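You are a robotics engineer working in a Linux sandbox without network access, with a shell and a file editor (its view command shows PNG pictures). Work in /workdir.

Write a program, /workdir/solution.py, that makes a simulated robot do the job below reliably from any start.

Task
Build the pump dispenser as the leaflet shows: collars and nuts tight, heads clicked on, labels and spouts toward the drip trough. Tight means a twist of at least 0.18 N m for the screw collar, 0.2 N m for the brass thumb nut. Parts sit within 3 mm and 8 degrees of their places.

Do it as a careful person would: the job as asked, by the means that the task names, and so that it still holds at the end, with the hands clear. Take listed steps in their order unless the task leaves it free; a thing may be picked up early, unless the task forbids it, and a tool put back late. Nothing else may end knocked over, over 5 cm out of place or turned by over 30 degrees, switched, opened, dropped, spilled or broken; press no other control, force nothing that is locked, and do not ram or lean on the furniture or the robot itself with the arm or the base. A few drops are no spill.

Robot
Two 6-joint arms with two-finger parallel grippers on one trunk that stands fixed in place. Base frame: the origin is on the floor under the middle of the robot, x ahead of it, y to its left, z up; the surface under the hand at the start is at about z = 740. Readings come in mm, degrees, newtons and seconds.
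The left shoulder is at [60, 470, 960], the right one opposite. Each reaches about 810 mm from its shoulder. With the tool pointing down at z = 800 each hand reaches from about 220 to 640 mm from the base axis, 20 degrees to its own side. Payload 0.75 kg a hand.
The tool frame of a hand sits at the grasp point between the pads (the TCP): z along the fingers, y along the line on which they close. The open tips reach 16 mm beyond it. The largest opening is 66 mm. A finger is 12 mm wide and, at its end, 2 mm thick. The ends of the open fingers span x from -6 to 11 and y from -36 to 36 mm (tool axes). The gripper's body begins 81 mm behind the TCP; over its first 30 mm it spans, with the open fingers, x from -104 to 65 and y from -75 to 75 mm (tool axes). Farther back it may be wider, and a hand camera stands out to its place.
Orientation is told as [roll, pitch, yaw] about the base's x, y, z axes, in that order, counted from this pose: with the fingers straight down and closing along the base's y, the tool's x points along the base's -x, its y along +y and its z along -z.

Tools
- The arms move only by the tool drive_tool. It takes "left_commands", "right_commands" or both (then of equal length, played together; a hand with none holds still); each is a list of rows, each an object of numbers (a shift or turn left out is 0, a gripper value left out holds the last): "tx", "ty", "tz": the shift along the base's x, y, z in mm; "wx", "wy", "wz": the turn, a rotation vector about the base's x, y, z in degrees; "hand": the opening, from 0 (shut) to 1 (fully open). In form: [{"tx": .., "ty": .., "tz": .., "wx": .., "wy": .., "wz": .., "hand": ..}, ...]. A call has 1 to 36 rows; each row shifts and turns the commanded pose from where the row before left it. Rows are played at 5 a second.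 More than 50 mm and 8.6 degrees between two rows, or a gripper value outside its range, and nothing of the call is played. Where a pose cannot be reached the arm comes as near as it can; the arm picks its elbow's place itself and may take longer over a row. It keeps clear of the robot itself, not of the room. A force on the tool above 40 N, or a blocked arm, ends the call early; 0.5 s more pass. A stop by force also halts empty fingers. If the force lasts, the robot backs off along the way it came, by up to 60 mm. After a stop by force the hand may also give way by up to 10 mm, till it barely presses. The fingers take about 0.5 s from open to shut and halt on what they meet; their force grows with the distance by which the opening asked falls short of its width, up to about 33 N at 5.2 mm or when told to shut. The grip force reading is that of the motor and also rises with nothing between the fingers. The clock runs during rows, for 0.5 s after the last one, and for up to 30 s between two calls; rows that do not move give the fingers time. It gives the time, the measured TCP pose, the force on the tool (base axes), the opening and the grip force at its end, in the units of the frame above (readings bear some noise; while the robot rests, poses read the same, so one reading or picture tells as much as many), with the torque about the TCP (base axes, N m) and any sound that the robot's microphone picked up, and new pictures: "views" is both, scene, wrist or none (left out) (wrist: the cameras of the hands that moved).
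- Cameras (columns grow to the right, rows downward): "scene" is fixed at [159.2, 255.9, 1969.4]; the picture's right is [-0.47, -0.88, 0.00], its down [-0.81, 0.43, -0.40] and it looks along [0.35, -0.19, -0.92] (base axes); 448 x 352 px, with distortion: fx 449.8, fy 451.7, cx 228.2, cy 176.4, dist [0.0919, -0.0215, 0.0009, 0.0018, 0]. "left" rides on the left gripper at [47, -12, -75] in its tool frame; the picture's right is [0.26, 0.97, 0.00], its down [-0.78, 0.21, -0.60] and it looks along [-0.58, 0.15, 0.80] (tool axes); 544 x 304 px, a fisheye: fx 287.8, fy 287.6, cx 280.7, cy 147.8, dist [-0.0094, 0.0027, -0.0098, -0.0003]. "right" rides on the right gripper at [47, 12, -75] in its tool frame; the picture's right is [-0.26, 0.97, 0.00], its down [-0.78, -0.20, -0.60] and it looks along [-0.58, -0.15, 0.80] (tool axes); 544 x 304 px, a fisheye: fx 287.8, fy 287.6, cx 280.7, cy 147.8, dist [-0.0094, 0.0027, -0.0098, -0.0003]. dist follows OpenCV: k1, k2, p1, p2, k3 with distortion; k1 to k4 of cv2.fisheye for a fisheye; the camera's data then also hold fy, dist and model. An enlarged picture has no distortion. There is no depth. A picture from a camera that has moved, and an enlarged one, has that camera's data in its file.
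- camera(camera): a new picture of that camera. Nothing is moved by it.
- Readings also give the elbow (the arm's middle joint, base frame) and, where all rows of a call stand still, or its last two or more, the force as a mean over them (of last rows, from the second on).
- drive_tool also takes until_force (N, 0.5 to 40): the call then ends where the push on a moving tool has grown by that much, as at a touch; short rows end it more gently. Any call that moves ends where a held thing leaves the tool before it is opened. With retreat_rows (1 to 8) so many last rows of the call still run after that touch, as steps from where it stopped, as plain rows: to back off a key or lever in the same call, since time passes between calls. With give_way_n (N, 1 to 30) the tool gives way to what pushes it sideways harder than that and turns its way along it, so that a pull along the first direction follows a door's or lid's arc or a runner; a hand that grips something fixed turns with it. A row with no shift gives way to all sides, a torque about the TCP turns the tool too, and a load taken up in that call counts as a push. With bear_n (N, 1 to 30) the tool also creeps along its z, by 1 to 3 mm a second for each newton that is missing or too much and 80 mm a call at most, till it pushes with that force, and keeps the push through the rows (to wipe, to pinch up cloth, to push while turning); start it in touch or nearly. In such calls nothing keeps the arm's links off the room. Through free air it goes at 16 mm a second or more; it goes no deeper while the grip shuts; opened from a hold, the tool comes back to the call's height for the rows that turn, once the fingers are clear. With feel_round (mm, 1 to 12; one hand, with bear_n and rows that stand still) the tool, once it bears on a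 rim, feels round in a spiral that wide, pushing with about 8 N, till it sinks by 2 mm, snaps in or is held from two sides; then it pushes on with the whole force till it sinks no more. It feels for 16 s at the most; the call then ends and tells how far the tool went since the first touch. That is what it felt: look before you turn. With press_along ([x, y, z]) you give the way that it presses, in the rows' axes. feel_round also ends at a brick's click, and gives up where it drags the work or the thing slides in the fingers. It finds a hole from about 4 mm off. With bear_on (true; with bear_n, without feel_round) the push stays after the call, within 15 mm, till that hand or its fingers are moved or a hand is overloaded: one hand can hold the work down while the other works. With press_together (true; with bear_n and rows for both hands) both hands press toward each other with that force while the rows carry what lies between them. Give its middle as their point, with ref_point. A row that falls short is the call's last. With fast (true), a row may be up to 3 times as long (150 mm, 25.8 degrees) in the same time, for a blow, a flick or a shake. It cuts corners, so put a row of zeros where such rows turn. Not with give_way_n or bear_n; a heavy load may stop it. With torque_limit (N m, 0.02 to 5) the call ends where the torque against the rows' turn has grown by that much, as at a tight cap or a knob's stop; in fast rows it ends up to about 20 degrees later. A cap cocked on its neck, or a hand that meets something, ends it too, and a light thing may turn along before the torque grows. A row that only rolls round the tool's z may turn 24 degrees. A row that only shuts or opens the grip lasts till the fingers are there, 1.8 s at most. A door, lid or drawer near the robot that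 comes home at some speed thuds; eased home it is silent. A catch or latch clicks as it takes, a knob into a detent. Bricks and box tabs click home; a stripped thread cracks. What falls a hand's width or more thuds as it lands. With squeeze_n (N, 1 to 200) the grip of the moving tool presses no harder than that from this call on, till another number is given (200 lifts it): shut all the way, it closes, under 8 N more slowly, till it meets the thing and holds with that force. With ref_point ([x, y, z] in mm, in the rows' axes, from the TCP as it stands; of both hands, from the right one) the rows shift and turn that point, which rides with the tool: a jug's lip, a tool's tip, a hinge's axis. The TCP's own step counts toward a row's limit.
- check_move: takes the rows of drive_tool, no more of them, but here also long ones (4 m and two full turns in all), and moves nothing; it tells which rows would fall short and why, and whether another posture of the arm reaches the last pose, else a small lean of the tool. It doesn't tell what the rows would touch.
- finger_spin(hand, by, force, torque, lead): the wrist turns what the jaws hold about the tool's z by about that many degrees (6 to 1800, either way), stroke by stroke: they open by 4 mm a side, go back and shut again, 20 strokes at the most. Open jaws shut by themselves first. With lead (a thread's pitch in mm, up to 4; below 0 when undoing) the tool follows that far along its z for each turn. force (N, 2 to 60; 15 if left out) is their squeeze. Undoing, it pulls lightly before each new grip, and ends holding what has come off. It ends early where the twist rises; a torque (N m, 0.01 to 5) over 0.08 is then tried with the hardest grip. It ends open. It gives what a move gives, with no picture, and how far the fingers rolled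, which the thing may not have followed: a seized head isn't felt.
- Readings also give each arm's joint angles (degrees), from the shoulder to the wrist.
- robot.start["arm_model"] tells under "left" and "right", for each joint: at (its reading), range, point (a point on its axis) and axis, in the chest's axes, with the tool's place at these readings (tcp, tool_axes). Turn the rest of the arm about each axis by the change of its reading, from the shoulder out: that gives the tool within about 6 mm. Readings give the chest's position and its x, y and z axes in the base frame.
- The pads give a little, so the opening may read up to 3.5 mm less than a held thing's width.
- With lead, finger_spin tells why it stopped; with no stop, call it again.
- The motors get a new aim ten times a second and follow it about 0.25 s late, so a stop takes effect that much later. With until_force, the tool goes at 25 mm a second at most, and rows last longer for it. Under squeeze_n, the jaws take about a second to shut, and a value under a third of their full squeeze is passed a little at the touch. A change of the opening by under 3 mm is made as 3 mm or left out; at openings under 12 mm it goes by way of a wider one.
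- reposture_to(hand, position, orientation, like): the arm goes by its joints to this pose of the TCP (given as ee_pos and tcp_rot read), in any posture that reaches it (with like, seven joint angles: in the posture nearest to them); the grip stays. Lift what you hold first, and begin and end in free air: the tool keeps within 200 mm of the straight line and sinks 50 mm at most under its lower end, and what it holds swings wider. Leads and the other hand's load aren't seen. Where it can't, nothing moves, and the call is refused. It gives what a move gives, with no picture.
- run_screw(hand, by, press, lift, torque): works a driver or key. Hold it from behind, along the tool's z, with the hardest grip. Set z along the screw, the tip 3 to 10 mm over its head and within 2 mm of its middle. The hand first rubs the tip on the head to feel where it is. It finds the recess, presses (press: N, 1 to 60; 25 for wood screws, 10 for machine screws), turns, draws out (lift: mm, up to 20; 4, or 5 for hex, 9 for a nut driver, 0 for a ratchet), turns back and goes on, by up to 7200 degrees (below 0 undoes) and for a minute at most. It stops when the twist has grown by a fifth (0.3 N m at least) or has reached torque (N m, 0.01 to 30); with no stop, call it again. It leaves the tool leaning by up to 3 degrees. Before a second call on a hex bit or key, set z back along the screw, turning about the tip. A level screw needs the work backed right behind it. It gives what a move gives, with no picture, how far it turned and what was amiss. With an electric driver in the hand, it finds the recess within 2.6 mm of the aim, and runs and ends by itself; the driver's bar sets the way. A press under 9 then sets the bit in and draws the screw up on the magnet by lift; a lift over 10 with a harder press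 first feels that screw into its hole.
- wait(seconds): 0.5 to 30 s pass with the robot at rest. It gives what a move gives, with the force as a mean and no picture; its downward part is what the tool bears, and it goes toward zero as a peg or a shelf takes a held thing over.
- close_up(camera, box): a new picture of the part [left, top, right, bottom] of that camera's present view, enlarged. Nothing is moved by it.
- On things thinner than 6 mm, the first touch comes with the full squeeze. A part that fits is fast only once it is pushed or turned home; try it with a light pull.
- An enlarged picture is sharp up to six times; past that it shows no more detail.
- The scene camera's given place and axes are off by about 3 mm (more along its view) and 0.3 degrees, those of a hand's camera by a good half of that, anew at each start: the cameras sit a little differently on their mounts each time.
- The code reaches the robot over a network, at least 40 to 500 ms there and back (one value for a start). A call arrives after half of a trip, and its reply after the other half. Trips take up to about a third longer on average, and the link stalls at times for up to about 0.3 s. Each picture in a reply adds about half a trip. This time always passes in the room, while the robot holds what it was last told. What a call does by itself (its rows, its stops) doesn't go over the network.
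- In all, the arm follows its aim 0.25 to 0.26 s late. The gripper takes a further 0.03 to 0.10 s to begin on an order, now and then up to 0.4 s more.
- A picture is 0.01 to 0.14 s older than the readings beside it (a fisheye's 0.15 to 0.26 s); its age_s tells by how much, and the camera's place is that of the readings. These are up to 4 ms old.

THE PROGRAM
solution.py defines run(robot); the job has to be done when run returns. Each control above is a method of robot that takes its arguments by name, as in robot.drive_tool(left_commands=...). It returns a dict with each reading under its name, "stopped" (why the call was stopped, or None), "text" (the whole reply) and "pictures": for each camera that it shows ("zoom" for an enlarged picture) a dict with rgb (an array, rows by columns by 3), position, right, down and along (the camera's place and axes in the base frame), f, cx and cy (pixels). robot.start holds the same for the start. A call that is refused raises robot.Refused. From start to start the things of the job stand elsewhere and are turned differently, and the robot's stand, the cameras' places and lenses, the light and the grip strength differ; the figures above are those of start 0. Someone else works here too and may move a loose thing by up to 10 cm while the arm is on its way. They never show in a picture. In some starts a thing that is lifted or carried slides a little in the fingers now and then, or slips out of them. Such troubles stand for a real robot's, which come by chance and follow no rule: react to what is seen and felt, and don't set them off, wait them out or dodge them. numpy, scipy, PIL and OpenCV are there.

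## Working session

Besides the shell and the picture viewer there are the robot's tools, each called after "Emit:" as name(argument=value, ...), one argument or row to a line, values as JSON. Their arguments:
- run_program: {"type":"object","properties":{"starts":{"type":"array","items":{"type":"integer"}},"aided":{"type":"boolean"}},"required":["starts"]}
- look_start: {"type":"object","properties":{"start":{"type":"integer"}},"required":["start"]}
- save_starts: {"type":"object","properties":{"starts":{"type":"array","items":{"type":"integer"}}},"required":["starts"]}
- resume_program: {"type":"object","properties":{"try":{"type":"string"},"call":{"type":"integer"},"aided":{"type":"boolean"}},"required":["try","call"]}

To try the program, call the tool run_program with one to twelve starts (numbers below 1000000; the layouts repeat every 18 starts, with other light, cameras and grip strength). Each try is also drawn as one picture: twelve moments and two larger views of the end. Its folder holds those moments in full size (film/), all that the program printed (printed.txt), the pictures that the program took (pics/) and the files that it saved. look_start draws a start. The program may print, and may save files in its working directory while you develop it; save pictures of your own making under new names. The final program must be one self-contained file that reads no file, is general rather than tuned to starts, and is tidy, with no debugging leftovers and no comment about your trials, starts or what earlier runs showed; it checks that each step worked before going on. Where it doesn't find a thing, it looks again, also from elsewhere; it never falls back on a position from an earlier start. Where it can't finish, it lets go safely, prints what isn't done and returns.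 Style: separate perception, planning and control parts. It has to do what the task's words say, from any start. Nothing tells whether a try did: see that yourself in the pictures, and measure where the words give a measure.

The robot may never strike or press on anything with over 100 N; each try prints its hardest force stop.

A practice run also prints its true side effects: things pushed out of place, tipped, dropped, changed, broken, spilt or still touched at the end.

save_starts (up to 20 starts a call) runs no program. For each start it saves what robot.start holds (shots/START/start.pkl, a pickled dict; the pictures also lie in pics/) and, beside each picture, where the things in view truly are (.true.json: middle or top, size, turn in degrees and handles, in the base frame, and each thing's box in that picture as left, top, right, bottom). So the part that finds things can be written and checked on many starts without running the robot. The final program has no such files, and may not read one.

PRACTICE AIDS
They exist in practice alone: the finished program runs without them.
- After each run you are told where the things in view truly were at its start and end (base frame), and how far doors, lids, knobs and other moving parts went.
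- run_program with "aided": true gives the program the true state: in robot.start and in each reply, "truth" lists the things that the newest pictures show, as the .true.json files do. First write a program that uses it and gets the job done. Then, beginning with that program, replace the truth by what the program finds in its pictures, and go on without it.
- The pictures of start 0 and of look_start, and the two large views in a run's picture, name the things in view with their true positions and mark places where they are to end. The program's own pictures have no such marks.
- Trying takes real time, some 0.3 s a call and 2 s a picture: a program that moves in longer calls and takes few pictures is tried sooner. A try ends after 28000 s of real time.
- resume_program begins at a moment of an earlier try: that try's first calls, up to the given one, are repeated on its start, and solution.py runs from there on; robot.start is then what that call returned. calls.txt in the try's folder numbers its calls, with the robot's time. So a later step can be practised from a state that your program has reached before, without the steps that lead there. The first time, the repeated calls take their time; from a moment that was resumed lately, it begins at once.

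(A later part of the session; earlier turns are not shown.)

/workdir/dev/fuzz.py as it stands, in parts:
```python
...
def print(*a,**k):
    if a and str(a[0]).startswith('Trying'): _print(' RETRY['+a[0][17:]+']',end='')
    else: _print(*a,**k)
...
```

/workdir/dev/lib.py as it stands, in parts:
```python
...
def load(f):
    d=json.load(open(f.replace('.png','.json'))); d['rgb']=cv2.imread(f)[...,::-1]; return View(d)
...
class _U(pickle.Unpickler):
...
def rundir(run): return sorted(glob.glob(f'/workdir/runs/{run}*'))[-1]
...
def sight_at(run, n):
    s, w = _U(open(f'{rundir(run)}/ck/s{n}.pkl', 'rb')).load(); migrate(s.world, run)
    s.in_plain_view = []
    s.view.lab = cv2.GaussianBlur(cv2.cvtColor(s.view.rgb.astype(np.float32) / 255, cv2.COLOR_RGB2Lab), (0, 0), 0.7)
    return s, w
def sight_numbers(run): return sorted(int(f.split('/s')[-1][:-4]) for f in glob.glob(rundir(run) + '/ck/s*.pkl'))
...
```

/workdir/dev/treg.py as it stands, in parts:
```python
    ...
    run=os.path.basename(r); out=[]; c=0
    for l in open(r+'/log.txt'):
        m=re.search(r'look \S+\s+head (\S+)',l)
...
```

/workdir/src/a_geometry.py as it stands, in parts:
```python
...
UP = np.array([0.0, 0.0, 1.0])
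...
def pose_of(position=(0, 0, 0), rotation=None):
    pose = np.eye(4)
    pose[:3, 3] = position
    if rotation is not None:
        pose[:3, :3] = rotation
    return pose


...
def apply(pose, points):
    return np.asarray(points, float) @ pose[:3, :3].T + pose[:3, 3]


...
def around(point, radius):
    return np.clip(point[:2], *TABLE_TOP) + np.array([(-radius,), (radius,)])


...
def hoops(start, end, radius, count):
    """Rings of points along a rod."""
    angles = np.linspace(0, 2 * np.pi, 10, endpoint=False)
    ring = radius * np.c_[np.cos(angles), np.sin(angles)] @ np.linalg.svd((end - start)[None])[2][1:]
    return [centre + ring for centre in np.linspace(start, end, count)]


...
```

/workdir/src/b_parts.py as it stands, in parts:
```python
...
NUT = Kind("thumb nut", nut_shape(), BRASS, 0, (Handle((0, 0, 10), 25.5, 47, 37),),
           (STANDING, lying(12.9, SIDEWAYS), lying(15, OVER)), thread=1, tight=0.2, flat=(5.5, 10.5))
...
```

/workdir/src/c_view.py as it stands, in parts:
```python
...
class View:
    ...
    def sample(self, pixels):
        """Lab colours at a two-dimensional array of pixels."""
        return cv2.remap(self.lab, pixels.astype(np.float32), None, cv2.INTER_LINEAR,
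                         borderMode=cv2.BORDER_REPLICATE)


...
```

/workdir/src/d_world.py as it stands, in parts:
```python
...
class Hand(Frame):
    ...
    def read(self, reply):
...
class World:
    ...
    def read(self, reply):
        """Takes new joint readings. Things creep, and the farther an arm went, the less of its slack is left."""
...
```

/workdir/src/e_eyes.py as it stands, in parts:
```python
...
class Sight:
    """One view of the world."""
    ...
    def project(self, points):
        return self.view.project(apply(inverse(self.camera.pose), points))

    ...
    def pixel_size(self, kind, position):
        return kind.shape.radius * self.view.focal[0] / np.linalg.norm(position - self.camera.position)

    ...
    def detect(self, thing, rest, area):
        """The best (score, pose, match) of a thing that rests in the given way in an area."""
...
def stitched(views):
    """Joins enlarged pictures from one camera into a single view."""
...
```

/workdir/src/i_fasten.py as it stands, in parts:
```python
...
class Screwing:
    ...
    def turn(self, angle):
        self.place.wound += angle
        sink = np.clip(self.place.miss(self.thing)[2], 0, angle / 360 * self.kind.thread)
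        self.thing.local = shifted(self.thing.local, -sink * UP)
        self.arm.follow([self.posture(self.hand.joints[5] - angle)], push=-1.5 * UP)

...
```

```bash
cd /workdir; cat > /tmp/t126.py <<'E'
exec(open('/workdir/dev/lib.py').read())
run='051_start126'
job,first,name,args=_U(open(f'{rundir(run)}/ck/647.pkl','rb')).load()
s0,_=sight_at(run,650)
w=s0.world
nut=[t for t in w.things if t.kind is NUT and t.lost][0]
def flatness(s,kind,pose):
    top = pose_of((*pose[:2, 3], apply(pose, kind.shape.skin)[:, 2].max()))
    rings = [hoops(0 * UP, UP, radius, 1)[0] @ turn(9 * radius * UP) for radius in np.linspace(*kind.flat, 12)]
    dim, bright = np.percentile(s.view.sample(s.project(apply(top, rings)))[..., 0], (15, 85))
    return (bright-dim)/(bright+5)
fs=sorted(glob.glob(rundir(run)+'/pics/*zoom.png'))
fs=[f for f in fs if int(f.split('/')[-1][:3])>600][:8]
for f in fs:
    s=Sight(w,stitched([load(f)]),w.scene)
    out=[]
    for rest in NUT.rests:
        sc,pose,found=s.detect(nut,rest,around(np.array([583,-303,740.]),30))
        out.append(f'{sc:.2f} {pose[:2,3].round()} fl {flatness(s,NUT,pose):.2f}')
    print(f[-12:],out)
im=cv2.imread(fs[1]); im2=cv2.imread(rundir(run)+'/pics/704_right.png'); im3=cv2.imread(rundir(run)+'/pics/685_right.png')
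print(im.shape)
A=[cv2.resize(im[126:226,174:274],(500,500),interpolation=cv2.INTER_CUBIC),cv2.resize(im2[10:110,228:328],(500,500),interpolation=cv2.INTER_CUBIC),cv2.resize(im3[0:140,200:340],(500,500),interpolation=cv2.INTER_CUBIC)]
cv2.imwrite('view/a.png',np.hstack(A))
E
rm -f view/a.png; python /tmp/t126.py
```

```text
699_zoom.png ['0.79 [ 583. -303.] fl 0.16', '0.55 [ 593. -306.] fl 0.40', '0.53 [ 585. -303.] fl 0.10']
700_zoom.png ['0.58 [ 583. -303.] fl 0.21', '0.52 [ 573. -304.] fl 0.35', '0.27 [ 588. -302.] fl 0.25']
707_zoom.png ['0.74 [ 583. -303.] fl 0.19', '0.53 [ 593. -304.] fl 0.39', '0.53 [ 584. -303.] fl 0.13']
708_zoom.png ['0.58 [ 583. -304.] fl 0.18', '0.52 [ 573. -304.] fl 0.39', '0.62 [ 584. -304.] fl 0.10']
714_zoom.png ['0.77 [ 583. -303.] fl 0.16', '0.53 [ 593. -303.] fl 0.39', '0.56 [ 584. -303.] fl 0.11']
715_zoom.png ['0.58 [ 583. -304.] fl 0.20', '0.52 [ 573. -304.] fl 0.37', '0.29 [ 588. -302.] fl 0.25']
721_zoom.png ['0.76 [ 583. -303.] fl 0.20', '0.55 [ 593. -304.] fl 0.38', '0.52 [ 584. -303.] fl 0.12']
722_zoom.png ['0.58 [ 583. -304.] fl 0.23', '0.55 [ 573. -304.] fl 0.37', '0.25 [ 588. -302.] fl 0.25']
(352, 448, 3)
```

View /workdir/view/a.png

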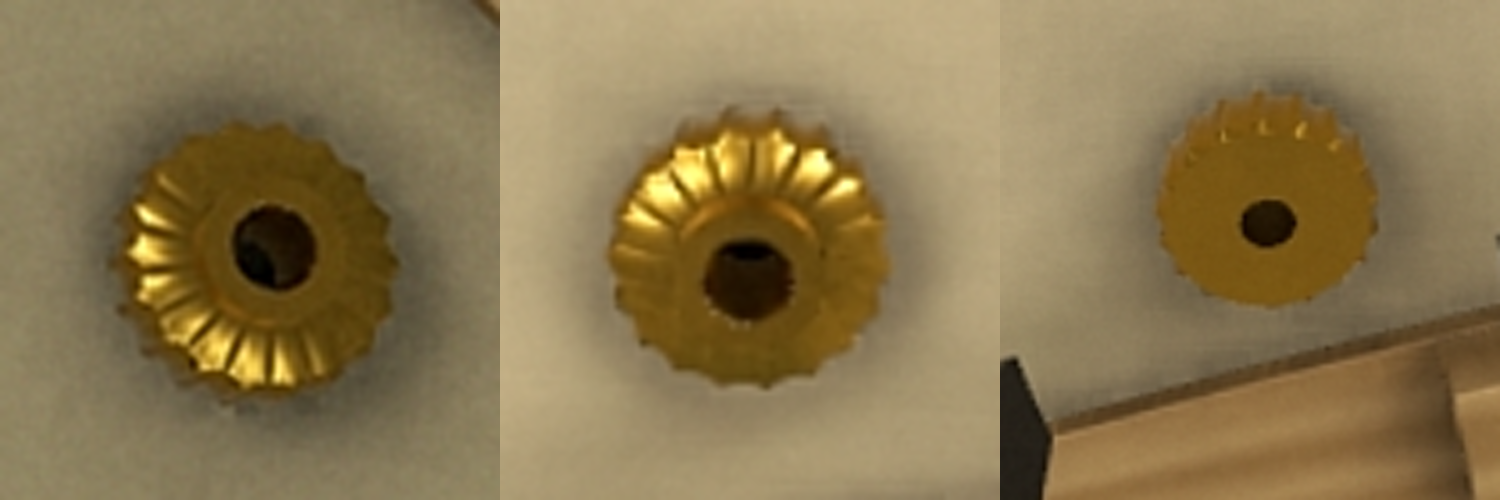

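```bash
cd /workdir; grep -H "find \(nut\|colla\)" runs/*/log.txt | grep -v 051_start126 | sed 's#runs/##; s#/log.txt##' | cut -c1-100; du -sh runs; df -h /workdir | tail -1
```

```text
021_start36:  13     9   find colla 0.54 [0. 0. 0.] 0 0
021_start36:  15    16   find colla 0.00 [0. 0. 0.] 0 0
021_start36:  17    19   find colla 0.00 [0. 0. 0.] 0 0
021_start36:  19    22   find colla 0.00 [0. 0. 0.] 0 0
021_start36:  22    28   find colla 0.00 [0. 0. 0.] 0 0
021_start36:  24    32   find colla 0.00 [0. 0. 0.] 0 0
032_start105: 285   528   find colla 0.92 [ 390. -184.  740.] 78 0
032_start105: 286   528   find colla 0.82 [ 391. -185.  740.] -55 0
032_start41: 380   690   find colla 0.95 [362. -25. 740.] 58 0
032_start41: 381   690   find colla 0.85 [362. -26. 740.] 29 0
032_start41: 733  1377   find nut False [493. 157. 871.] -25 1
032_start41: 750  1384   find nut False [493. 157. 871.] -25 0
032_start41: 752  1394   find nut False [492. 156. 871.] -25 0
032_start41: 754  1399   find nut False [492. 156. 871.] -25 0
032_start41: 756  1403   find nut False [492. 156. 871.] -25 0
033_start37: 333   545   find colla 0.92 [ 394. -140.  740.] 117 0
033_start37: 334   545   find colla 0.88 [ 394. -139.  740.] 56 0
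033_start48: 515   886   find colla 0.95 [579. 105. 740.] -104 0
033_start48: 516   886   find colla 0.88 [578. 105. 740.] 31 0
034_start56: 466   784   find colla False [368.  33. 923.] 63 0
034_start56: 483   790   find colla False [368.  33. 923.] 63 0
034_start56: 485   799   find colla False [368.  33. 923.] 63 0
034_start56: 487   803   find colla False [368.  33. 923.] 63 0
034_start56: 490   812   find colla False [368.  33. 923.] 63 0
034_start56: 493   819   find colla False [368.  33. 923.] 63 0
034_start56: 496   826   find colla False [368.  33. 923.] 63 0
034_start56: 499   833   find colla False [368.  33. 923.] 63 0
034_start56: 501   838   find colla False [368.  33. 923.] 63 0
034_start56: 503   842   find colla False [368.  33. 923.] 63 0
034_start56: 506   850   find colla False [368.  33. 923.] 63 0
034_start56: 509   857   find colla False [368.  33. 923.] 63 0
034_start56: 512   863   find colla False [368.  33. 923.] 63 0
034_start56: 514   868   find colla False [368.  33. 923.] 63 0
034_start56: 517   876   find colla False [368.  33. 923.] 63 0
034_start56: 520   881   find colla False [368.  33. 923.] 63 0
034_start56: 522   885   find colla False [368.  33. 923.] 63 0
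034_start56: 525   891   find colla False [368.  33. 923.] 63 0
034_start56: 527   895   find colla False [368.  33. 923.] 63 0
034_start56: 530   903   find colla False [368.  33. 923.] 63 0
034_start56: 533   910   find colla False [368.  33. 923.] 63 0
034_start56: 535   915   find colla False [368.  33. 923.] 63 0
034_start56: 537   918   find colla False [368.  33. 923.] 63 0
034_start56: 539   922   find colla False [368.  33. 923.] 63 0
034_start56: 541   925   find colla False [368.  33. 923.] 63 0
034_start56: 544   931   find colla False [368.  33. 923.] 63 0
034_start56: 547   939   find colla False [368.  33. 923.] 63 0
034_start56: 550   946   find colla False [368.  33. 923.] 63 0
034_start56: 552   948   find colla False [368.  33. 923.] 63 0
034_start60: 346   729   find colla 0.95 [ 355. -203.  740.] 75 0
034_start60: 347   729   find colla False [ 355. -203.  740.] 75 0
034_start60: 379   792   find colla 0.94 [ 459. -170.  740.] 6 0
034_start60: 380   792   find colla 0.82 [ 458. -171.  740.] 56 0
034_start60: 703  1501   find nut 0.62 [278.  13. 740.] -7 0
034_start60: 704  1501   find nut False [278.  13. 740.] -7 0
034_start60: 720  1538   find nut 0.80 [318. -31. 740.] -42 0
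034_start60: 721  1538   find nut False [318. -31. 740.] -42 0
034_start61: 198   335   find colla 0.94 [ 435. -337.  740.] 39 0
034_start61: 199   335   find colla 0.84 [ 435. -337.  740.] 49 0
034_start61: 753  1256   find nut 0.86 [ 408. -447.  740.] -51 0
034_start61: 754  1256   find nut False [ 408. -447.  740.] -51 0
034_start61: 769  1280   find nut 0.86 [ 409. -447.  740.] -85 0
034_start61: 770  1280   find nut False [ 409. -447.  740.] -85 0
034_start63: 371   605   find colla 0.95 [403. -88. 740.] 60 0
034_start63: 372   605   find colla 0.86 [402. -88. 740.] 45 0
034_start63: 388   633   find colla 0.93 [321.  10. 740.] 68 0
034_start63: 389   633   find colla 0.85 [321.  10. 740.] 48 0
034_start64:  13    10   find colla False [0. 0. 0.] 0 0
034_start64:  15    21   find colla False [0. 0. 0.] 0 0
034_start64:  18    30   find colla False [0. 0. 0.] 0 0
034_start64:  21    38   find colla False [0. 0. 0.] 0 0
034_start64:  23    43   find colla False [0. 0. 0.] 0 0
034_start64:  25    47   find colla False [0. 0. 0.] 0 0
034_start64: 350   565   find colla 0.87 [386. -54. 740.] 32 0
034_start64: 351   565   find colla False [386. -54. 740.] 32 0
034_start64: 397   638   find colla False [ 487. -245.  923.] 25 3
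034_start64: 412   638   find colla 0.85 [ 501. -267.  740.] 88 0
034_start64: 414   644   find colla False [ 501. -267.  740.] 88 0
037_start52: 269   479   find colla 0.95 [462. -25. 740.] 48 0
037_start52: 270   479   find colla 0.89 [462. -25. 740.] 58 0
037_start53: 572   951   find nut 0.59 [ 490. -325.  753.] 138 90
037_start53: 573   951   find nut False [ 490. -325.  753.] 138 90
037_start53: 579   965   find nut 0.60 [ 483. -326.  755.] 4 180
037_start53: 580   965   find nut False [ 483. -326.  755.] 4 180
037_start72: 602  1215   find colla 0.69 [552. 104. 756.] -118 90
037_start72: 603  1215   find colla False [552. 104. 756.] -118 90
037_start72: 609  1232   find colla 0.66 [553. 104. 756.] -116 90
037_start72: 610  1232   find colla False [553. 104. 756.] -116 90
037_start72: 616  1248   find colla 0.68 [553. 104. 756.] -118 90
037_start72: 617  1248   find colla False [553. 104. 756.] -118 90
037_start72: 623  1265   find colla False [553. 104. 756.] -93 90
037_start72: 639  1270   find colla False [553. 104. 756.] -83 90
037_start72: 641  1285   find colla 0.68 [ 811. -690.  756.] 136 90
037_start72: 644  1293   find colla False [ 811. -690.  756.] 136 90
037_start82: 605  1113   find nut 0.55 [ 426. -270.  755.] 161 180
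037_start82: 606  1113   find nut False [ 426. -270.  755.] 161 180
040_start123:  58   107   find colla 0.95 [382.  24. 740.] 99 0
040_start123:  59   107   find colla 0.89 [382.  24. 740.] 52 0
040_start42: 623  1050   find nut 0.59 [421. 300. 753.] -8 90
040_start42: 624  1050   find nut 0.58 [419. 278. 753.] 171 90
040_start65:  94   146   find colla 0.93 [416.  10. 740.] -29 0
040_start65:  95   146   find colla 0.82 [416.  10. 740.] -27 0
040_start74:  13    11   find nut False [0. 0. 0.] 0 0
040_start90: 299   481   find colla 0.93 [ 380. -208.  740.] 43 0
040_start90: 300   481   find colla 0.86 [ 380. -208.  740.] 85 0
041_start68: 293   471   find colla 0.94 [ 353. -138.  740.] 70 0
041_start68: 294   471   find colla 0.88 [ 353. -138.  740.] 40 0
041_start71:  13    11   find colla False [0. 0. 0.] 0 0
041_start71:  15    27   find colla False [0. 0. 0.] 0 0
041_start71:  17    33   find colla False [0. 0. 0.] 0 0
041_start71:  20    42   find colla False [0. 0. 0.] 0 0
041_start71:  23    53   find colla False [0. 0. 0.] 0 0
041_start71:  26    62   find colla False [0. 0. 0.] 0 0
041_start71:  29    69   find colla False [0. 0. 0.] 0 0
041_start75: 599   982   find nut 0.69 [ 508. -318.  740.] 31 0
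041_start75: 600   982   find nut 0.69 [ 508. -318.  740.] 63 0
041_start77: 304   509   find colla 0.92 [ 331. -202.  740.] 54 0
041_start77: 305   509   find colla 0.80 [ 332. -203.  740.] 32 0
041_start83: 600  1035   find nut 0.73 [ 407. -149.  740.] 50 0
041_start83: 601  1035   find nut 0.61 [ 407. -149.  740.] 68 0
041_start84: 656  1335   find nut 0.68 [ 511. -360.  740.] -78 0
041_start84: 657  1335   find nut 0.60 [ 511. -360.  740.] 3 0
041_start85: 601   986   find nut 0.87 [327.  14. 740.] 8 0
041_start85: 602   986   find nut False [327.  14. 740.] 8 0
041_start86: 232   400   find colla 0.94 [319.  54. 740.] 56 0
041_start86: 233   400   find colla 0.89 [318.  54. 740.] 40 0
041_start86: 302   529   find colla 0.94 [319.  54. 740.] 39 0
041_start86: 303   529   find colla 0.90 [318.  54. 740.] 40 0
041_start86: 384   705   find colla 0.94 [319.  54. 740.] 41 0
041_start86: 385   705   find colla 0.87 [319.  54. 740.] 40 0
045_start74:  13    11   find nut False [0. 0. 0.] 0 0
050_start121:  13    10   find colla False [0. 0. 0.] 0 0
050_start121:  13    10   find colla False [0. 0. 0.] 0 0
050_start121:  13    10   find nut False [0. 0. 0.] 0 0
050_start121:  15    23   find colla False [0. 0. 0.] 0 0
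050_start159:  81   168   find colla 0.92 [347.  14. 740.] -12 0
050_start159:  82   168   find colla False [347.  14. 740.] -12 0
051_start129: 630  1095   find nut 0.54 [ 489. -305.  753.] 16 90
051_start129: 631  1095   find nut 0.60 [ 484. -300.  755.] 80 180
051_start129: 653  1132   find nut 0.70 [317. -57. 755.] -151 180
051_start129: 654  1132   find nut False [317. -57. 755.] -151 180
051_start136:  13    10   find colla False [0. 0. 0.] 0 0
051_start136:  15    23   find colla False [0. 0. 0.] 0 0
37G	runs
/dev/vda        252G   38G   44G  47% /
```

```bash
cd /workdir; cat src/j_job.py
```

```text
# ======================================================================================
# The job
# ======================================================================================

class Job(Robot):
    LAID_OUT = (STAND, SHAMPOO, BODY_WASH, RACK, BAR, CONDITIONER, TROUGH) + 3 * (HEAD,) + 3 * (COLLAR,) + 2 * (NUT,)

    def __init__(self, robot):
        super().__init__(robot)
        self.leaflet, self.cradle = Thing(self.world, LEAFLET), Thing(self.world, CRADLE)
        self.laid_out = [Thing(self.world, kind) for kind in self.LAID_OUT]
        self.tubes = [Thing(self.world, TUBE) for _ in SLEEVE_YS]
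        self.stand, self.rack, self.bar = (self.laid_out[self.LAID_OUT.index(kind)] for kind in (STAND, RACK, BAR))
        self.builder = self.arms[BUILDER]
        self.places = leaflet_places(self.stand)

    def take_stock(self):
        """Finds all things, and calibrates each hand against them."""
        world = self.world
        for arm in self.arms.values():
            arm.get_in_step()
        self.clear_view(TABLE_AREA)
        if self.leaflet.lost:
            overview = Sight(world, View(self.robot.camera(camera="scene")["pictures"]["scene"]), world.scene)
            overview.find(self.leaflet, TABLE_AREA + [(300, 0), (150, 0)])
        if not self.locate(self.laid_out):
            raise Setback("not found: " + ", ".join(thing.kind.name for thing in self.laid_out if thing.lost))
        world.put(self.cradle, None, shifted(self.bar.pose, -CRADLE_TOP * UP), 3 * ON_TABLE)
        for tube, y in zip(self.tubes, SLEEVE_YS):
            world.put(tube, self.rack, pose_of((0, y, SLEEVE_TOP)), (1.5, 1.5, 0.3, 0.5, 0.5, 0.1))
        for side, thing in (("right", self.bar), ("left", self.stand)):
            sight = self.peer_at(thing.position + (-60, 0, 0), thing, side=side)
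            (sight or self.arms[side].sight()).calibrate()

    def bring_stand(self, leeway=-4.0):
        """Clears the way and drags the stand until the builder reaches all of it."""
        for _ in range(20):
            if beyond_reach(self.stand.pose) < leeway:
                return
            drag = plan_drag(self.world, self.stand)
            if not drag:
                break
            rooms = drag_room(self.stand, drag)
            blocking = in_the_way(self.world, self.stand, *rooms)
            if not blocking:
                self.drag(self.stand, drag)
            elif not any(self.shift(thing, np.vstack(rooms)) for thing in blocking):
                break
            self.recover()
        raise Setback("the stand cannot be brought into reach")

    def plan_fit(self, place, thing):
        return plan_carry(self.world, self.builder.hand, thing, place.pose, place.rise, True)

    def fetch(self, place):
        """Has the builder pick up a part for a place, after those out of its reach or fallen were set up for it."""
        used = [other.thing for other in self.places if other.done]
        parts = [place.thing] if place.thing else [thing for thing in self.world.all(place.kind) if thing not in used]
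        for thing in 5 * parts:
            if self.plan_fit(place, thing).cost == np.inf and self.shift(thing):
                self.recover()
        if place.kind in FLASKS:
            self.read_label(parts[0])
        carry = min((self.plan_fit(place, thing) for thing in parts), key=lambda carry: carry.cost)
        if carry.cost == np.inf:
            raise Setback(f"no {place.kind.name} can be taken to its place")
        self.pick(carry)

    def take_hold(self, place):
        """Grips a part that is in its place already, and turns it to face the right way."""
        carry = self.plan_fit(place, place.thing)
        if carry.cost == np.inf:
            raise Setback(f"the {place.kind.name} cannot be gripped in its place")
        arm = self.grasp(carry)
        back = twist_about(place.thing.position, place.miss(place.thing) * (0, 0, 0, 0, 0, -1))
        arm.go(back @ arm.hand.pose, push=TOUCH)
        place.thing.local = spun(place.thing.local, yaw_of(back))

    def fit(self, place):
        """One part of the leaflet. After a setback, it goes on from where the part has got to."""
        self.bring_stand(leeway=12)
        thing = place.thing = next(filter(place.bears, self.world.all(place.kind)), None)
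        if not (thing and place.seats(thing) and (place.fast or not place.proud)):
            self.builder.heard = ""
            if thing and place.proud and place.holds(thing):
                self.take_hold(place)
            else:
                self.fetch(place)
                self.insert(self.builder, place)
            self.fasten(place)
        self.check(place)

    def fasten(self, place):
        """Screws or presses the gripped part home, if it needs that, and lets go of it."""
        arm, thing = self.builder, place.thing
        thing.fitted = True
        try:
            if place.proud and not place.fast:
                place.fast = Screwing(arm, place).run() if place.kind.thread else snaps_on(arm)
            if place.kind is TROUGH:
                rub_in(arm, place)
        finally:
            self.release(arm, thing)
            self.world.loosen(self.stand, 0.5 * ON_TABLE)
        if place.kind is HEAD:
            self.world.loosen(thing, (0, 0, 5, 0, 0, 0))
            if not place.fast and arm.look(thing, self.stand).confirms(thing):
                place.fast = press_with_fingertips(arm, thing)

    def check(self, place):
        """Sees that a part sits right: from where the hand is, or else from elsewhere."""
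        thing = place.thing
        if not (self.builder.look(thing, self.stand).confirms(thing) and place.seats(thing)) or place.kind is TROUGH:
            self.world.loosen(thing, (2, 2, 3, 3, 3, 4))
            sights = [self.peer_at(thing.grip_point, thing, self.stand, azimuth=yaw_of(self.stand.pose) + side)
                      for side in place.sides]
            thing.lost = not any(sight and sight.confirms(thing) for sight in sights)
            self.recover()
        if place.kind in FLASKS and place.holds(thing):
            self.read_label(thing)
        if not place.seats(thing):
            raise Setback(f"the {place.kind.name} does not sit right")
        if place.kind.thread and not place.fast:
            raise Setback(f"the {place.kind.name} does not get tight")
        place.done = thing.fitted = True

    def inspect(self):
        """A last look from the front; a head that has been turned since it was fitted is turned back."""
        heads = [place for place in self.places if place.kind is HEAD]
        for place in heads:
            self.world.loosen(place.thing, (0, 0, 0, 0, 0, 6))
        things = [place.thing for place in heads]
        sight = self.peer_at(things[1].position, *things, azimuth=yaw_of(self.stand.pose))
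        for place in heads:
            place.done = bool(sight) and sight.confirms(place.thing) and place.seats(place.thing)
            if not place.done:
                self.fit(place)

    def put_away(self, arm):
        """Frees a hand: a tube goes back into the rack if it can, anything else onto the table."""
        thing = arm.hand.held
        sleeve = thing.kind is TUBE and free_sleeve(self.world, self.rack)
        if sleeve and easiest_goal(self.world, arm.hand, sleeve.pose, sleeve.rise) is not None:
            self.insert(arm, sleeve)
            self.release(arm, thing)
        else:
            self.set_down(arm, parking_spots(self.world, arm.hand))

    def find_lost(self):
        things = self.laid_out + self.tubes
        for thing in 3 * things:
            if thing.lost and not self.search_for(thing):
                break
        for thing in things:
            if thing.lost:
                raise Setback(f"the {thing.kind.name} cannot be found")

    def recover(self):
        """Finds what has been lost, and frees the hands."""
        self.find_lost()
        for arm in self.arms.values():
            if arm.hand.held:
                self.put_away(arm)
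                self.find_lost()

    def steps(self):
        fits = [functools.partial(self.fit, place) for place in self.places]
        return [self.take_stock, self.bring_stand, *fits, self.inspect]

    def attempt(self, step, tries=20):
        """Does a step, trying again after each setback."""
        for left in reversed(range(tries)):
            try:
                if step != self.take_stock:
                    self.recover()
                return step()
            except MISHAPS as setback:
                if not left:
                    raise
                print(f"Trying again, as {setback}.")

    def wind_up(self):
        """Lets go of what is held, takes the hands clear and tells what is left undone."""
        for _, arm in itertools.product(range(3), self.arms.values()):
            with contextlib.suppress(*MISHAPS):
                if arm.hand.held:
                    self.put_away(arm)
            with contextlib.suppress(*MISHAPS):
                arm.rest()
        undone = [place.kind.name for place in self.places if not place.done]
        print("Not done: " + ", ".join(undone) + "." if undone else "The dispenser is built.")


def run(robot):
    job = Job(robot)
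    try:
        for step in job.steps():
            job.attempt(step)
    except MISHAPS as setback:
        print(f"Giving up, as {setback}.")
    finally:
        job.wind_up()
```

```bash
cd /workdir; cat src/c_view.py; sed -n '/^class Shape/,$p' src/a_geometry.py
```

```text
# ======================================================================================
# Perception: pictures and edge matching
# ======================================================================================

class View:
    """A picture with its lens. Points and rays are in the camera's own frame."""

    def __init__(self, picture):
        self.rgb = np.ascontiguousarray(picture["rgb"], np.uint8)
        axes = np.column_stack([picture[name] for name in ("right", "down", "along")])
        self.pose = pose_of(picture["position"], Rotation.from_matrix(axes).as_matrix())
        self.focal = np.array([picture["f"], picture.get("fy", picture["f"])])
        self.centre = np.array([picture["cx"], picture["cy"]])
        self.fisheye = picture.get("model") == "fisheye"
        self.distortion = np.array(picture.get("dist", np.zeros(5)), float)
        self.size = np.array(self.rgb.shape[1::-1])
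        self.hidden = np.zeros(self.rgb.shape[:2], bool)
        lab = cv2.cvtColor(self.rgb.astype(np.float32) / 255, cv2.COLOR_RGB2Lab)
        self.lab = cv2.GaussianBlur(lab, (0, 0), 0.7)
        self.maps = None

    def crop(self, pixels, border):
        """The part of the view around some pixels."""
        low = np.clip(pixels.min(0) - border, 0, self.size - 16).astype(int)
        high = np.clip(pixels.max(0) + border, low + 16, self.size).astype(int)
        part = copy.copy(self)
        part.rgb, part.lab, part.hidden = (np.ascontiguousarray(layer[low[1]:high[1], low[0]:high[0]])
                                           for layer in (self.rgb, self.lab, self.hidden))
        part.centre, part.size, part.maps = self.centre - low, high - low, None
        return part

    def cover(self, hulls):
        """A mask of the pixels that convex point sets cover."""
        mask = np.zeros(self.hidden.shape, np.uint8)
        for hull in hulls:
            points = ((hull[:, None] + hull[None]) / 2).reshape(-1, 3) if self.fisheye else hull
            points = points[points[:, 2] > (-20 if self.fisheye else 20)]
            if len(points):
                pixels = np.clip(np.round(self.project(points)), -9000, 9000).astype(np.int32)
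                cv2.fillConvexPoly(mask, cv2.convexHull(pixels), 1)
        return mask

    def project(self, points):
        x, y, z = np.moveaxis(np.asarray(points, float), -1, 0)
        k = self.distortion
        if self.fisheye:
            off_axis = np.hypot(x, y) + 1e-9
            angle = np.arctan2(off_axis, z)
            r2 = np.minimum(angle, 1.3) ** 2
            scale = angle * (1 + r2 * (k[0] + r2 * (k[1] + r2 * (k[2] + r2 * k[3])))) / off_axis
            u, v = x * scale, y * scale
        else:
            x, y = x / np.maximum(z, 1), y / np.maximum(z, 1)
            r2 = np.minimum(x * x + y * y, 1.5)
            scale = 1 + r2 * (k[0] + r2 * (k[1] + r2 * k[4]))
            u = x * scale + 2 * k[2] * x * y + k[3] * (r2 + 2 * x * x)
            v = y * scale + k[2] * (r2 + 2 * y * y) + 2 * k[3] * x * y
        return np.stack([u, v], axis=-1) * self.focal + self.centre

    def shows(self, pixels, border=4):
        """Which pixels lie in the picture and are not covered by the robot."""
        inside = np.all((pixels >= border) & (pixels < self.size - 1 - border), axis=-1)
        return inside & ~self.pick(self.hidden, pixels)

    def pick(self, layer, pixels):
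        whole = np.clip(np.round(pixels), 0, self.size - 1).astype(int)
        return layer[whole[..., 1], whole[..., 0]]

    def sample(self, pixels):
        """Lab colours at a two-dimensional array of pixels."""
        return cv2.remap(self.lab, pixels.astype(np.float32), None, cv2.INTER_LINEAR,
                         borderMode=cv2.BORDER_REPLICATE)


@dataclass
class Outline:
    """The edge points of some bodies that a view shows."""
    points: np.ndarray      # in the bodies' common frame
    pixels: np.ndarray
    normals: np.ndarray     # across the edge, in the picture
    polarity: np.ndarray    # +1 or -1 where it gets brighter or darker along the normal, else 0
    owner: np.ndarray       # which body
    index: np.ndarray       # which of that body's points

    def __len__(self):
        return len(self.points)

    @property
    def breadth(self):
        """How far the pixels spread in their narrowest direction."""
        return np.linalg.svd(self.pixels - self.pixels.mean(0), compute_uv=False)[1] / np.sqrt(len(self))

    def only(self, chosen):
        return Outline(*(values[chosen] for values in vars(self).values()))


def in_sight(eye, points, screens):
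    """Which points none of the (shape, pose) screens hides from the eye."""
    distance = np.linalg.norm(points - eye, axis=1)
    rays, free = unit(points - eye), np.ones(len(points), bool)
    for shape, pose in screens:
        middle = apply(pose, shape.middle) - eye
        near = free & (middle @ middle - (rays @ middle) ** 2 < shape.radius ** 2)
        if near.any():
            depth = shape.depth(apply(inverse(pose), eye), rays[near] @ pose[:3, :3])
            free[near] = depth > distance[near] - 0.3
    return free


def outline(view, camera, bodies, screens=()):
    """Projects the edges of (shape, pose) bodies, leaving out what bodies or screens cover."""
    eye, to_camera, columns = camera[:3, 3], inverse(camera), []
    for number, (shape, pose) in enumerate(bodies):
        local_eye = apply(inverse(pose), eye)
        points, across = shape.edges(local_eye)
        polarity = np.zeros(len(points))
        if shape.dark:
            for side in (-1, 1):
                rays = unit(points + side * 0.8 * across - local_eye)
                polarity -= side * np.isfinite(shape.depth(local_eye, rays))
        pixels, ahead, beside = (view.project(apply(to_camera @ pose, points + step))
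                                 for step in (0, 0.3 * shape.tangents, 0.3 * across))
        normals = unit((ahead - pixels)[:, ::-1] * (1, -1))
        normals *= np.sign(np.sum(normals * (beside - pixels), axis=1, keepdims=True))
        index = np.flatnonzero(view.shows(pixels) & ((polarity != 0) | (not shape.dark)))
        columns.append((apply(pose, points[index]), pixels[index], normals[index], polarity[index],
                        np.full(len(index), number), index))
    seen = Outline(*(np.concatenate(column) for column in zip(*columns)))
    return seen.only(in_sight(eye, seen.points, [*bodies, *screens]))


def find_edges(view, seen, reach):
    """For each outline point: the offset to the best edge along its normal, and its clarity."""
    steps = np.arange(-np.ceil(reach) - 2, np.ceil(reach) + 3)
    line = seen.pixels[:, None] + steps[None, :, None] * seen.normals[:, None]
    along = seen.normals[:, None, ::-1] * (1, -1)
    profile = sum(view.sample(line + side * along) for side in (-1.5, 0, 1.5)) / 3
    slope = (profile[:, 2:] - profile[:, :-2]) / 2
    polarity = seen.polarity[:, None]
    strength = np.where(polarity == 0, np.linalg.norm(slope, axis=2), polarity * slope[..., 0] / 1.5)
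    before, peak, after = strength[:, :-2], strength[:, 1:-1], strength[:, 2:]
    offsets = steps[2:-2] + 0.5 * (before - after) / np.minimum(before - 2 * peak + after, -1e-6)
    clarity = np.where((peak >= before) & (peak > after), np.clip((peak - 0.5) / (np.abs(peak) + 0.7), 0, 1), 0)
    best = np.argmax(clarity * np.exp(-(steps[2:-2] / reach) ** 2), axis=1)
    rows = np.arange(len(seen))
    return np.clip(offsets[rows, best], -reach - 1, reach + 1), clarity[rows, best]


@dataclass
class Match:
    """How bodies have to move to lie on a picture's edges."""
    motion: np.ndarray
    pivot: np.ndarray
    information: np.ndarray     # inverse covariance of the twist about the pivot
    pull: np.ndarray            # information times the twist that the edges alone ask for
    seen: Outline
    agreement: np.ndarray       # 0 to 1 for each point

    @property
    def quality(self):
        return self.agreement.sum() / (len(self.seen) + 3)


def edge_slopes(view, camera, seen, pivot):
    """By how many pixels each edge point moves along its normal for each unit of twist."""
    to_camera = inverse(camera)
    slopes = np.column_stack([
        np.sum((view.project(apply(to_camera, seen.points + 0.1 * axis)) - seen.pixels) * seen.normals, 1) * 10
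        for axis in np.eye(3)])
    return np.c_[slopes, np.radians(np.cross(seen.points - pivot, slopes))]


def refine(view, camera, bodies, pivot, covariance, screens=(), twist=None, reaches=(6, 4, 3, 2, 2)):
    """Moves the bodies onto the nearest edges; the covariance tells how far they may be off."""
    prior = np.linalg.inv(covariance)
    twist = np.zeros(6) if twist is None else np.array(twist, float)
    for reach in reaches:
        motion = twist_about(pivot, twist)
        seen = outline(view, camera, [(shape, motion @ pose) for shape, pose in bodies], screens)
        if len(seen) < 6:
            return Match(motion, pivot, np.zeros((6, 6)), np.zeros(6), seen, np.zeros(len(seen)))
        offsets, clarity = find_edges(view, seen, reach)
        slopes = edge_slopes(view, camera, seen, pivot + twist[:3])
        step = np.zeros(6)
        for scale in (0.8, 0.5, 0.35):
            weights = clarity / (1 + ((offsets - slopes @ step) / (scale * reach)) ** 2) ** 2
            information = slopes.T @ (weights[:, None] * slopes)
            step = np.linalg.solve(information + prior, slopes.T @ (weights * offsets) - prior @ twist)
        twist += step
    agreement = np.minimum(2 * clarity, 1) * np.exp(-((offsets - slopes @ step) / 1.2) ** 2)
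    return Match(twist_about(pivot, twist), pivot, information, (information + prior) @ twist, seen, agreement)


DIRECTIONS = 12


def edge_maps(view):
    """How clearly each pixel lies near an edge of each direction: any edge, then dark to bright."""
    if view.maps is None:
        du, dv = (cv2.Sobel(view.lab, cv2.CV_32F, *order, scale=1 / 8) for order in ((1, 0), (0, 1)))
        uu, vv, uv = (du * du).sum(2), (dv * dv).sum(2), (du * dv).sum(2)
        strength = np.sqrt(np.hypot(uu - vv, 2 * uv))
        crest = strength / (cv2.dilate(strength, np.ones((5, 5))) + 1e-3)
        clarity = np.clip((strength - 0.5) / (strength + 0.7), 0, 1) * crest
        angle, light_angle = 0.5 * np.arctan2(2 * uv, uu - vv), np.arctan2(dv[..., 0], du[..., 0])
        light = np.hypot(du[..., 0], dv[..., 0])
        light = light / (light + 3) * crest
        steps = (np.arange(2 * DIRECTIONS) * np.pi / DIRECTIONS).astype(np.float32)
        layers = [clarity * np.square(np.square(np.square(np.cos(angle - a)))) for a in steps[:DIRECTIONS]]
        layers += [light * np.square(np.square(np.maximum(np.cos(light_angle - a), 0))) for a in steps]
        view.maps = np.stack([np.pad(np.where(view.hidden, np.float32(0.1),
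                                              cv2.blur(cv2.dilate(layer, np.ones((3, 3))), (3, 3))),
                                     1, constant_values=0.1) for layer in layers])
    return view.maps


def search(view, camera, bodies, pivot, spans, variants=(np.zeros(6),), screens=(), keep=3):
    """Tries each variant twist with all shares (-1 to 1) of the two span twists; gives the best."""
    maps, to_camera, found = edge_maps(view), inverse(camera), []
    for variant in variants:
        motion = twist_about(pivot, variant)
        seen = outline(view, camera, [(shape, motion @ pose) for shape, pose in bodies], screens)
        if len(seen) < 8:
            continue
        seen = seen.only(np.unique(np.linspace(0, len(seen) - 1, 350).astype(int)))
        flows = [10 * (view.project(apply(to_camera @ twist_about(pivot, span / 10), seen.points)) - seen.pixels)
                 for span in spans]
        counts = [int(np.clip(np.median(np.linalg.norm(flow, axis=1)) / 2, 1, 35)) for flow in flows]
        a, b = np.meshgrid(*(np.linspace(-1, 1, 2 * count + 1, dtype=np.float32) for count in counts))
        u, v = (np.clip(seen.pixels[:, i] + 1.5 + a[..., None] * flows[0][:, i] + b[..., None] * flows[1][:, i],
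                        0, view.size[i] + 1).astype(int) for i in (0, 1))
        facing = seen.normals * np.where(seen.polarity < 0, -1, 1)[:, None]
        layer = np.round(np.arctan2(facing[:, 1], facing[:, 0]) * DIRECTIONS / np.pi).astype(int)
        layer = np.where(seen.polarity == 0, layer % DIRECTIONS, DIRECTIONS + layer % (2 * DIRECTIONS))
        score = maps[layer, v, u].sum(2) / np.float32(len(seen) + 5)
        for i, j in np.argwhere((score >= cv2.dilate(score, np.ones((5, 5)))) & (score > 0.8 * score.max())):
            found.append((score[i, j], variant + a[i, j] * spans[0] + b[i, j] * spans[1]))
    return [twist for _, twist in sorted(found, key=lambda item: -item[0])[:keep]]


def match(view, camera, bodies, pivot, covariance, spans, variants=(np.zeros(6),), screens=(), keep=3):
    """A wide search, then the best of the refined candidates."""
    twists = search(view, camera, bodies, pivot, np.array(spans, float), variants, screens, keep)
    return max((refine(view, camera, bodies, pivot, covariance, screens, twist) for twist in twists or [None]),
               key=lambda result: result.quality)


def fit(view, camera, bodies, screens, seen, pivot, covariance):
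    """Matches bodies, searching as widely as the covariance of their twist calls for."""
    root = np.linalg.cholesky(covariance)
    _, spread, directions = np.linalg.svd(edge_slopes(view, camera, seen, pivot) @ root, full_matrices=False)
    spread, directions = spread / np.sqrt(len(seen)), directions @ root.T
    if spread[0] < 1.2:
        return refine(view, camera, bodies, pivot, covariance, screens, reaches=(4, 3, 2))
    counts = np.minimum(np.round(spread[2:4] * 0.8), (4, 2)).astype(int)
    shares = itertools.product(*(2.5 * np.arange(-count, count + 1) / (count + 0.5) for count in counts))
    variants = [np.array(share) @ directions[2:4] for share in shares]
    part = view.crop(seen.pixels, 6 * spread[0] + 12)
    return match(part, camera, bodies, pivot, covariance, 3 * directions[:2], variants, screens, 2 + counts[1])


class Shape:
    """The edges that a thing shows in a picture, and the boxes and rods that it fills."""

    SPACING = 2.5

    def __init__(self, dark=False):
        self.dark = dark
        self.points = np.zeros((0, 3))
        self.tangents = np.zeros((0, 3))
        self.radii = np.zeros(0)
        self.boxes = []
        self.rods = []

    def _add(self, points, tangents, radius):
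        self.points = np.vstack([self.points, points])
        self.tangents = np.vstack([self.tangents, np.broadcast_to(tangents, points.shape)])
        self.radii = np.r_[self.radii, np.full(len(points), radius)]

    def line(self, start, end, radius=0.0):
        """A straight edge; with a radius, the two outlines of a rod about that line."""
        start, end = np.array(start, float), np.array(end, float)
        count = max(3, round(np.linalg.norm(end - start) / self.SPACING))
        points = start + (np.arange(count)[:, None] + 0.5) / count * (end - start)
        for side in (radius, -radius) if radius else (0.0,):
            self._add(points, unit(end - start), side)

    def loop(self, corners, radius=0.0):
        for start, end in zip(corners, corners[1:] + corners[:1]):
            self.line(start, end, radius)

    def frame(self, x, y, z, half_x, half_y, radius=0.0):
        signs = ((1, 1), (1, -1), (-1, -1), (-1, 1))
        self.loop([(x + i * half_x, y + j * half_y, z) for i, j in signs], radius)

    def ring(self, x, y, z, radius):
        angles = np.linspace(0, 2 * np.pi, max(12, round(radius * 4)), endpoint=False)
        cos, sin, zero = np.cos(angles), np.sin(angles), 0 * angles
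        self._add(np.c_[x + radius * cos, y + radius * sin, z + zero], np.c_[-sin, cos, zero], 0.0)

    def fill(self, x, y, low, high, half_x, half_y):
        self.boxes.append([(x - half_x, y - half_y, low), (x + half_x, y + half_y, high)])

    def box(self, x, y, low, high, half_x, half_y, solid=True):
        for z in (low, high):
            self.frame(x, y, z, half_x, half_y)
        for i, j in itertools.product((-half_x, half_x), (-half_y, half_y)):
            self.line((x + i, y + j, low), (x + i, y + j, high))
        if solid:
            self.fill(x, y, low, high, half_x, half_y)

    def rod(self, start, end, radius):
        self.line(start, end, radius)
        self.rods.append((np.array(start, float), np.array(end, float), radius))

    def cylinder(self, x, y, low, high, radius):
        self.rod((x, y, low), (x, y, high), radius)
        self.ring(x, y, low, radius)
        self.ring(x, y, high, radius)

    def rounded_box(self, low, high, half_x, half_y, radius):
        a, b = half_x - radius, half_y - radius
        corners = [(a, b), (a, -b), (-a, -b), (-a, b)]
        for corner, following in zip(corners, corners[1:] + corners[:1]):
            self.rod((*corner, low + radius), (*corner, high - radius), radius)
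            for z in (low + radius, high - radius):
                self.rod((*corner, z), (*following, z), radius)
        self.fill(0, 0, low, high, a, b)
        self.fill(0, 0, low + radius, high - radius, half_x, b)
        self.fill(0, 0, low + radius, high - radius, a, half_y)

    def skin(self):
        """Points on the surface, a few millimetres apart."""
        clouds = [self.points[self.radii == 0]]
        for start, end, radius in self.rods:
            clouds += hoops(start, end, radius, 2 + int(np.linalg.norm(end - start) / 8))
        for low, high in np.array(self.boxes):
            grid = np.array(list(itertools.product(*map(np.linspace, low, high, 2 + (high - low).astype(int) // 14))))
            clouds.append(grid[np.any((grid == low) | (grid == high), axis=1)])
        cloud = np.vstack(clouds)
        return cloud[np.unique(np.floor(cloud / 4), axis=0, return_index=True)[1]]

    def hulls(self):
        """Convex point sets that cover it."""
        return ([corners_of(box) for box in self.boxes]
                + [np.vstack(hoops(start, end, radius, 2)) for start, end, radius in self.rods])

    def middle(self):
        return (self.skin.min(0) + self.skin.max(0)) / 2

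    def radius(self):
        return np.linalg.norm(self.skin - self.middle, axis=1).max() + 1

    def core(self):
        """Some sixty points spread through the inside."""
        random = np.random.default_rng(0)
        clouds = [random.uniform(low, high, (1 + int(np.prod(np.subtract(high, low)) / 50), 3))
                  for low, high in self.boxes]
        for start, end, radius in self.rods:
            count = 1 + int(np.linalg.norm(end - start) * radius / 2)
            across = np.linalg.svd((end - start)[None])[2][1:]
            clouds.append(np.linspace(start, end, count) + random.uniform(-0.7, 0.7, (count, 2)) @ across * radius)
        return random.permutation(np.vstack(clouds))[:60]

    def edges(self, eye):
        """Edge points as seen from the eye, and the direction across each edge."""
        sight = eye - self.points
        sight -= self.tangents * np.sum(sight * self.tangents, axis=1, keepdims=True)
        across = unit(np.cross(self.tangents, sight))
        radii = self.radii[:, None]
        lean = np.minimum(np.abs(radii) / (np.linalg.norm(sight, axis=1, keepdims=True) + 1e-6), 1)
        points = self.points + radii * np.sqrt(1 - lean ** 2) * across
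        return points + np.abs(radii) * lean * unit(sight), across

    def depth(self, eye, rays, shrink=0.15):
        """How far each ray from the eye runs until it meets the shape (inf if it misses)."""
        nearest = np.full(len(rays), np.inf)
        slopes = 1 / np.where(np.abs(rays) < 1e-9, 1e-9, rays).T
        for low, high in self.boxes:
            a = (np.add(low, shrink) - eye)[:, None] * slopes
            b = (np.subtract(high, shrink) - eye)[:, None] * slopes
            enter, leave = np.minimum(a, b).max(0), np.maximum(a, b).min(0)
            nearest = np.where((enter < leave) & (leave > 0), np.minimum(nearest, enter), nearest)
        for start, end, radius in self.rods:
            length = np.linalg.norm(end - start)
            axis, offset = (end - start) / length, eye - start
            rise, height = rays @ axis + 1e-9, offset @ axis
            a, b = 1 - rise ** 2 + 1e-8, rays @ offset - rise * height
            gap = b * b - a * (offset @ offset - height ** 2 - (radius - shrink) ** 2)
            root = np.sqrt(np.maximum(gap, 0))
            foot, top = -height / rise, (length - height) / rise
            enter = np.maximum((-b - root) / a, np.minimum(foot, top))
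            leave = np.minimum((-b + root) / a, np.maximum(foot, top))
            nearest = np.where((enter < leave) & (leave > 0), np.minimum(nearest, enter), nearest)
        return nearest
```

```bash
cd /workdir; cat > /tmp/tn.py <<'E'
exec(open('/workdir/dev/lib.py').read())
cases=[('034_start60',703,(278,13)),('034_start60',720,(318,-31)),('034_start61',753,(408,-447)),('037_start53',572,(483,-326)),('037_start82',605,(426,-270)),('040_start42',623,(420,289)),('041_start75',599,(508,-318)),('041_start83',600,(407,-149)),('041_start84',656,(511,-360)),('041_start85',601,(327,14)),('051_start129',630,(484,-300)),('051_start129',653,(317,-57)),('051_start126',643,(583,-303))]
rows=[]
for run,n,p in cases:
    try:
        ns=[m for m in sight_numbers(run) if m>=n][:3]; row=[]
        for m in ns:
            s,w=sight_at(run,m); c=s.project(np.array([[*p,748.]]))[0]; r=s.pixel_size(NUT,np.array([*p,748.]))*1.5
            M=np.array([[120/r,0,120-c[0]*120/r],[0,120/r,120-c[1]*120/r]])*(170/240)
            im=cv2.warpAffine(s.view.rgb[...,::-1],M,(170,170),flags=cv2.INTER_CUBIC); cv2.putText(im,f'{run[:3]}_{run[9:]}:{m}',(2,12),0,.4,(255,255,255)); row.append(im)
        rows.append(np.hstack(row))
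    except Exception as e: print(run,repr(e))
while len(rows)%3: rows.append(0*rows[0])
cv2.imwrite('view/a.png',np.vstack([np.hstack(rows[i:i+3]) for i in range(0,len(rows),3)]))
E
rm -f view/a.png; python /tmp/tn.py
```

```text
(no output)
```

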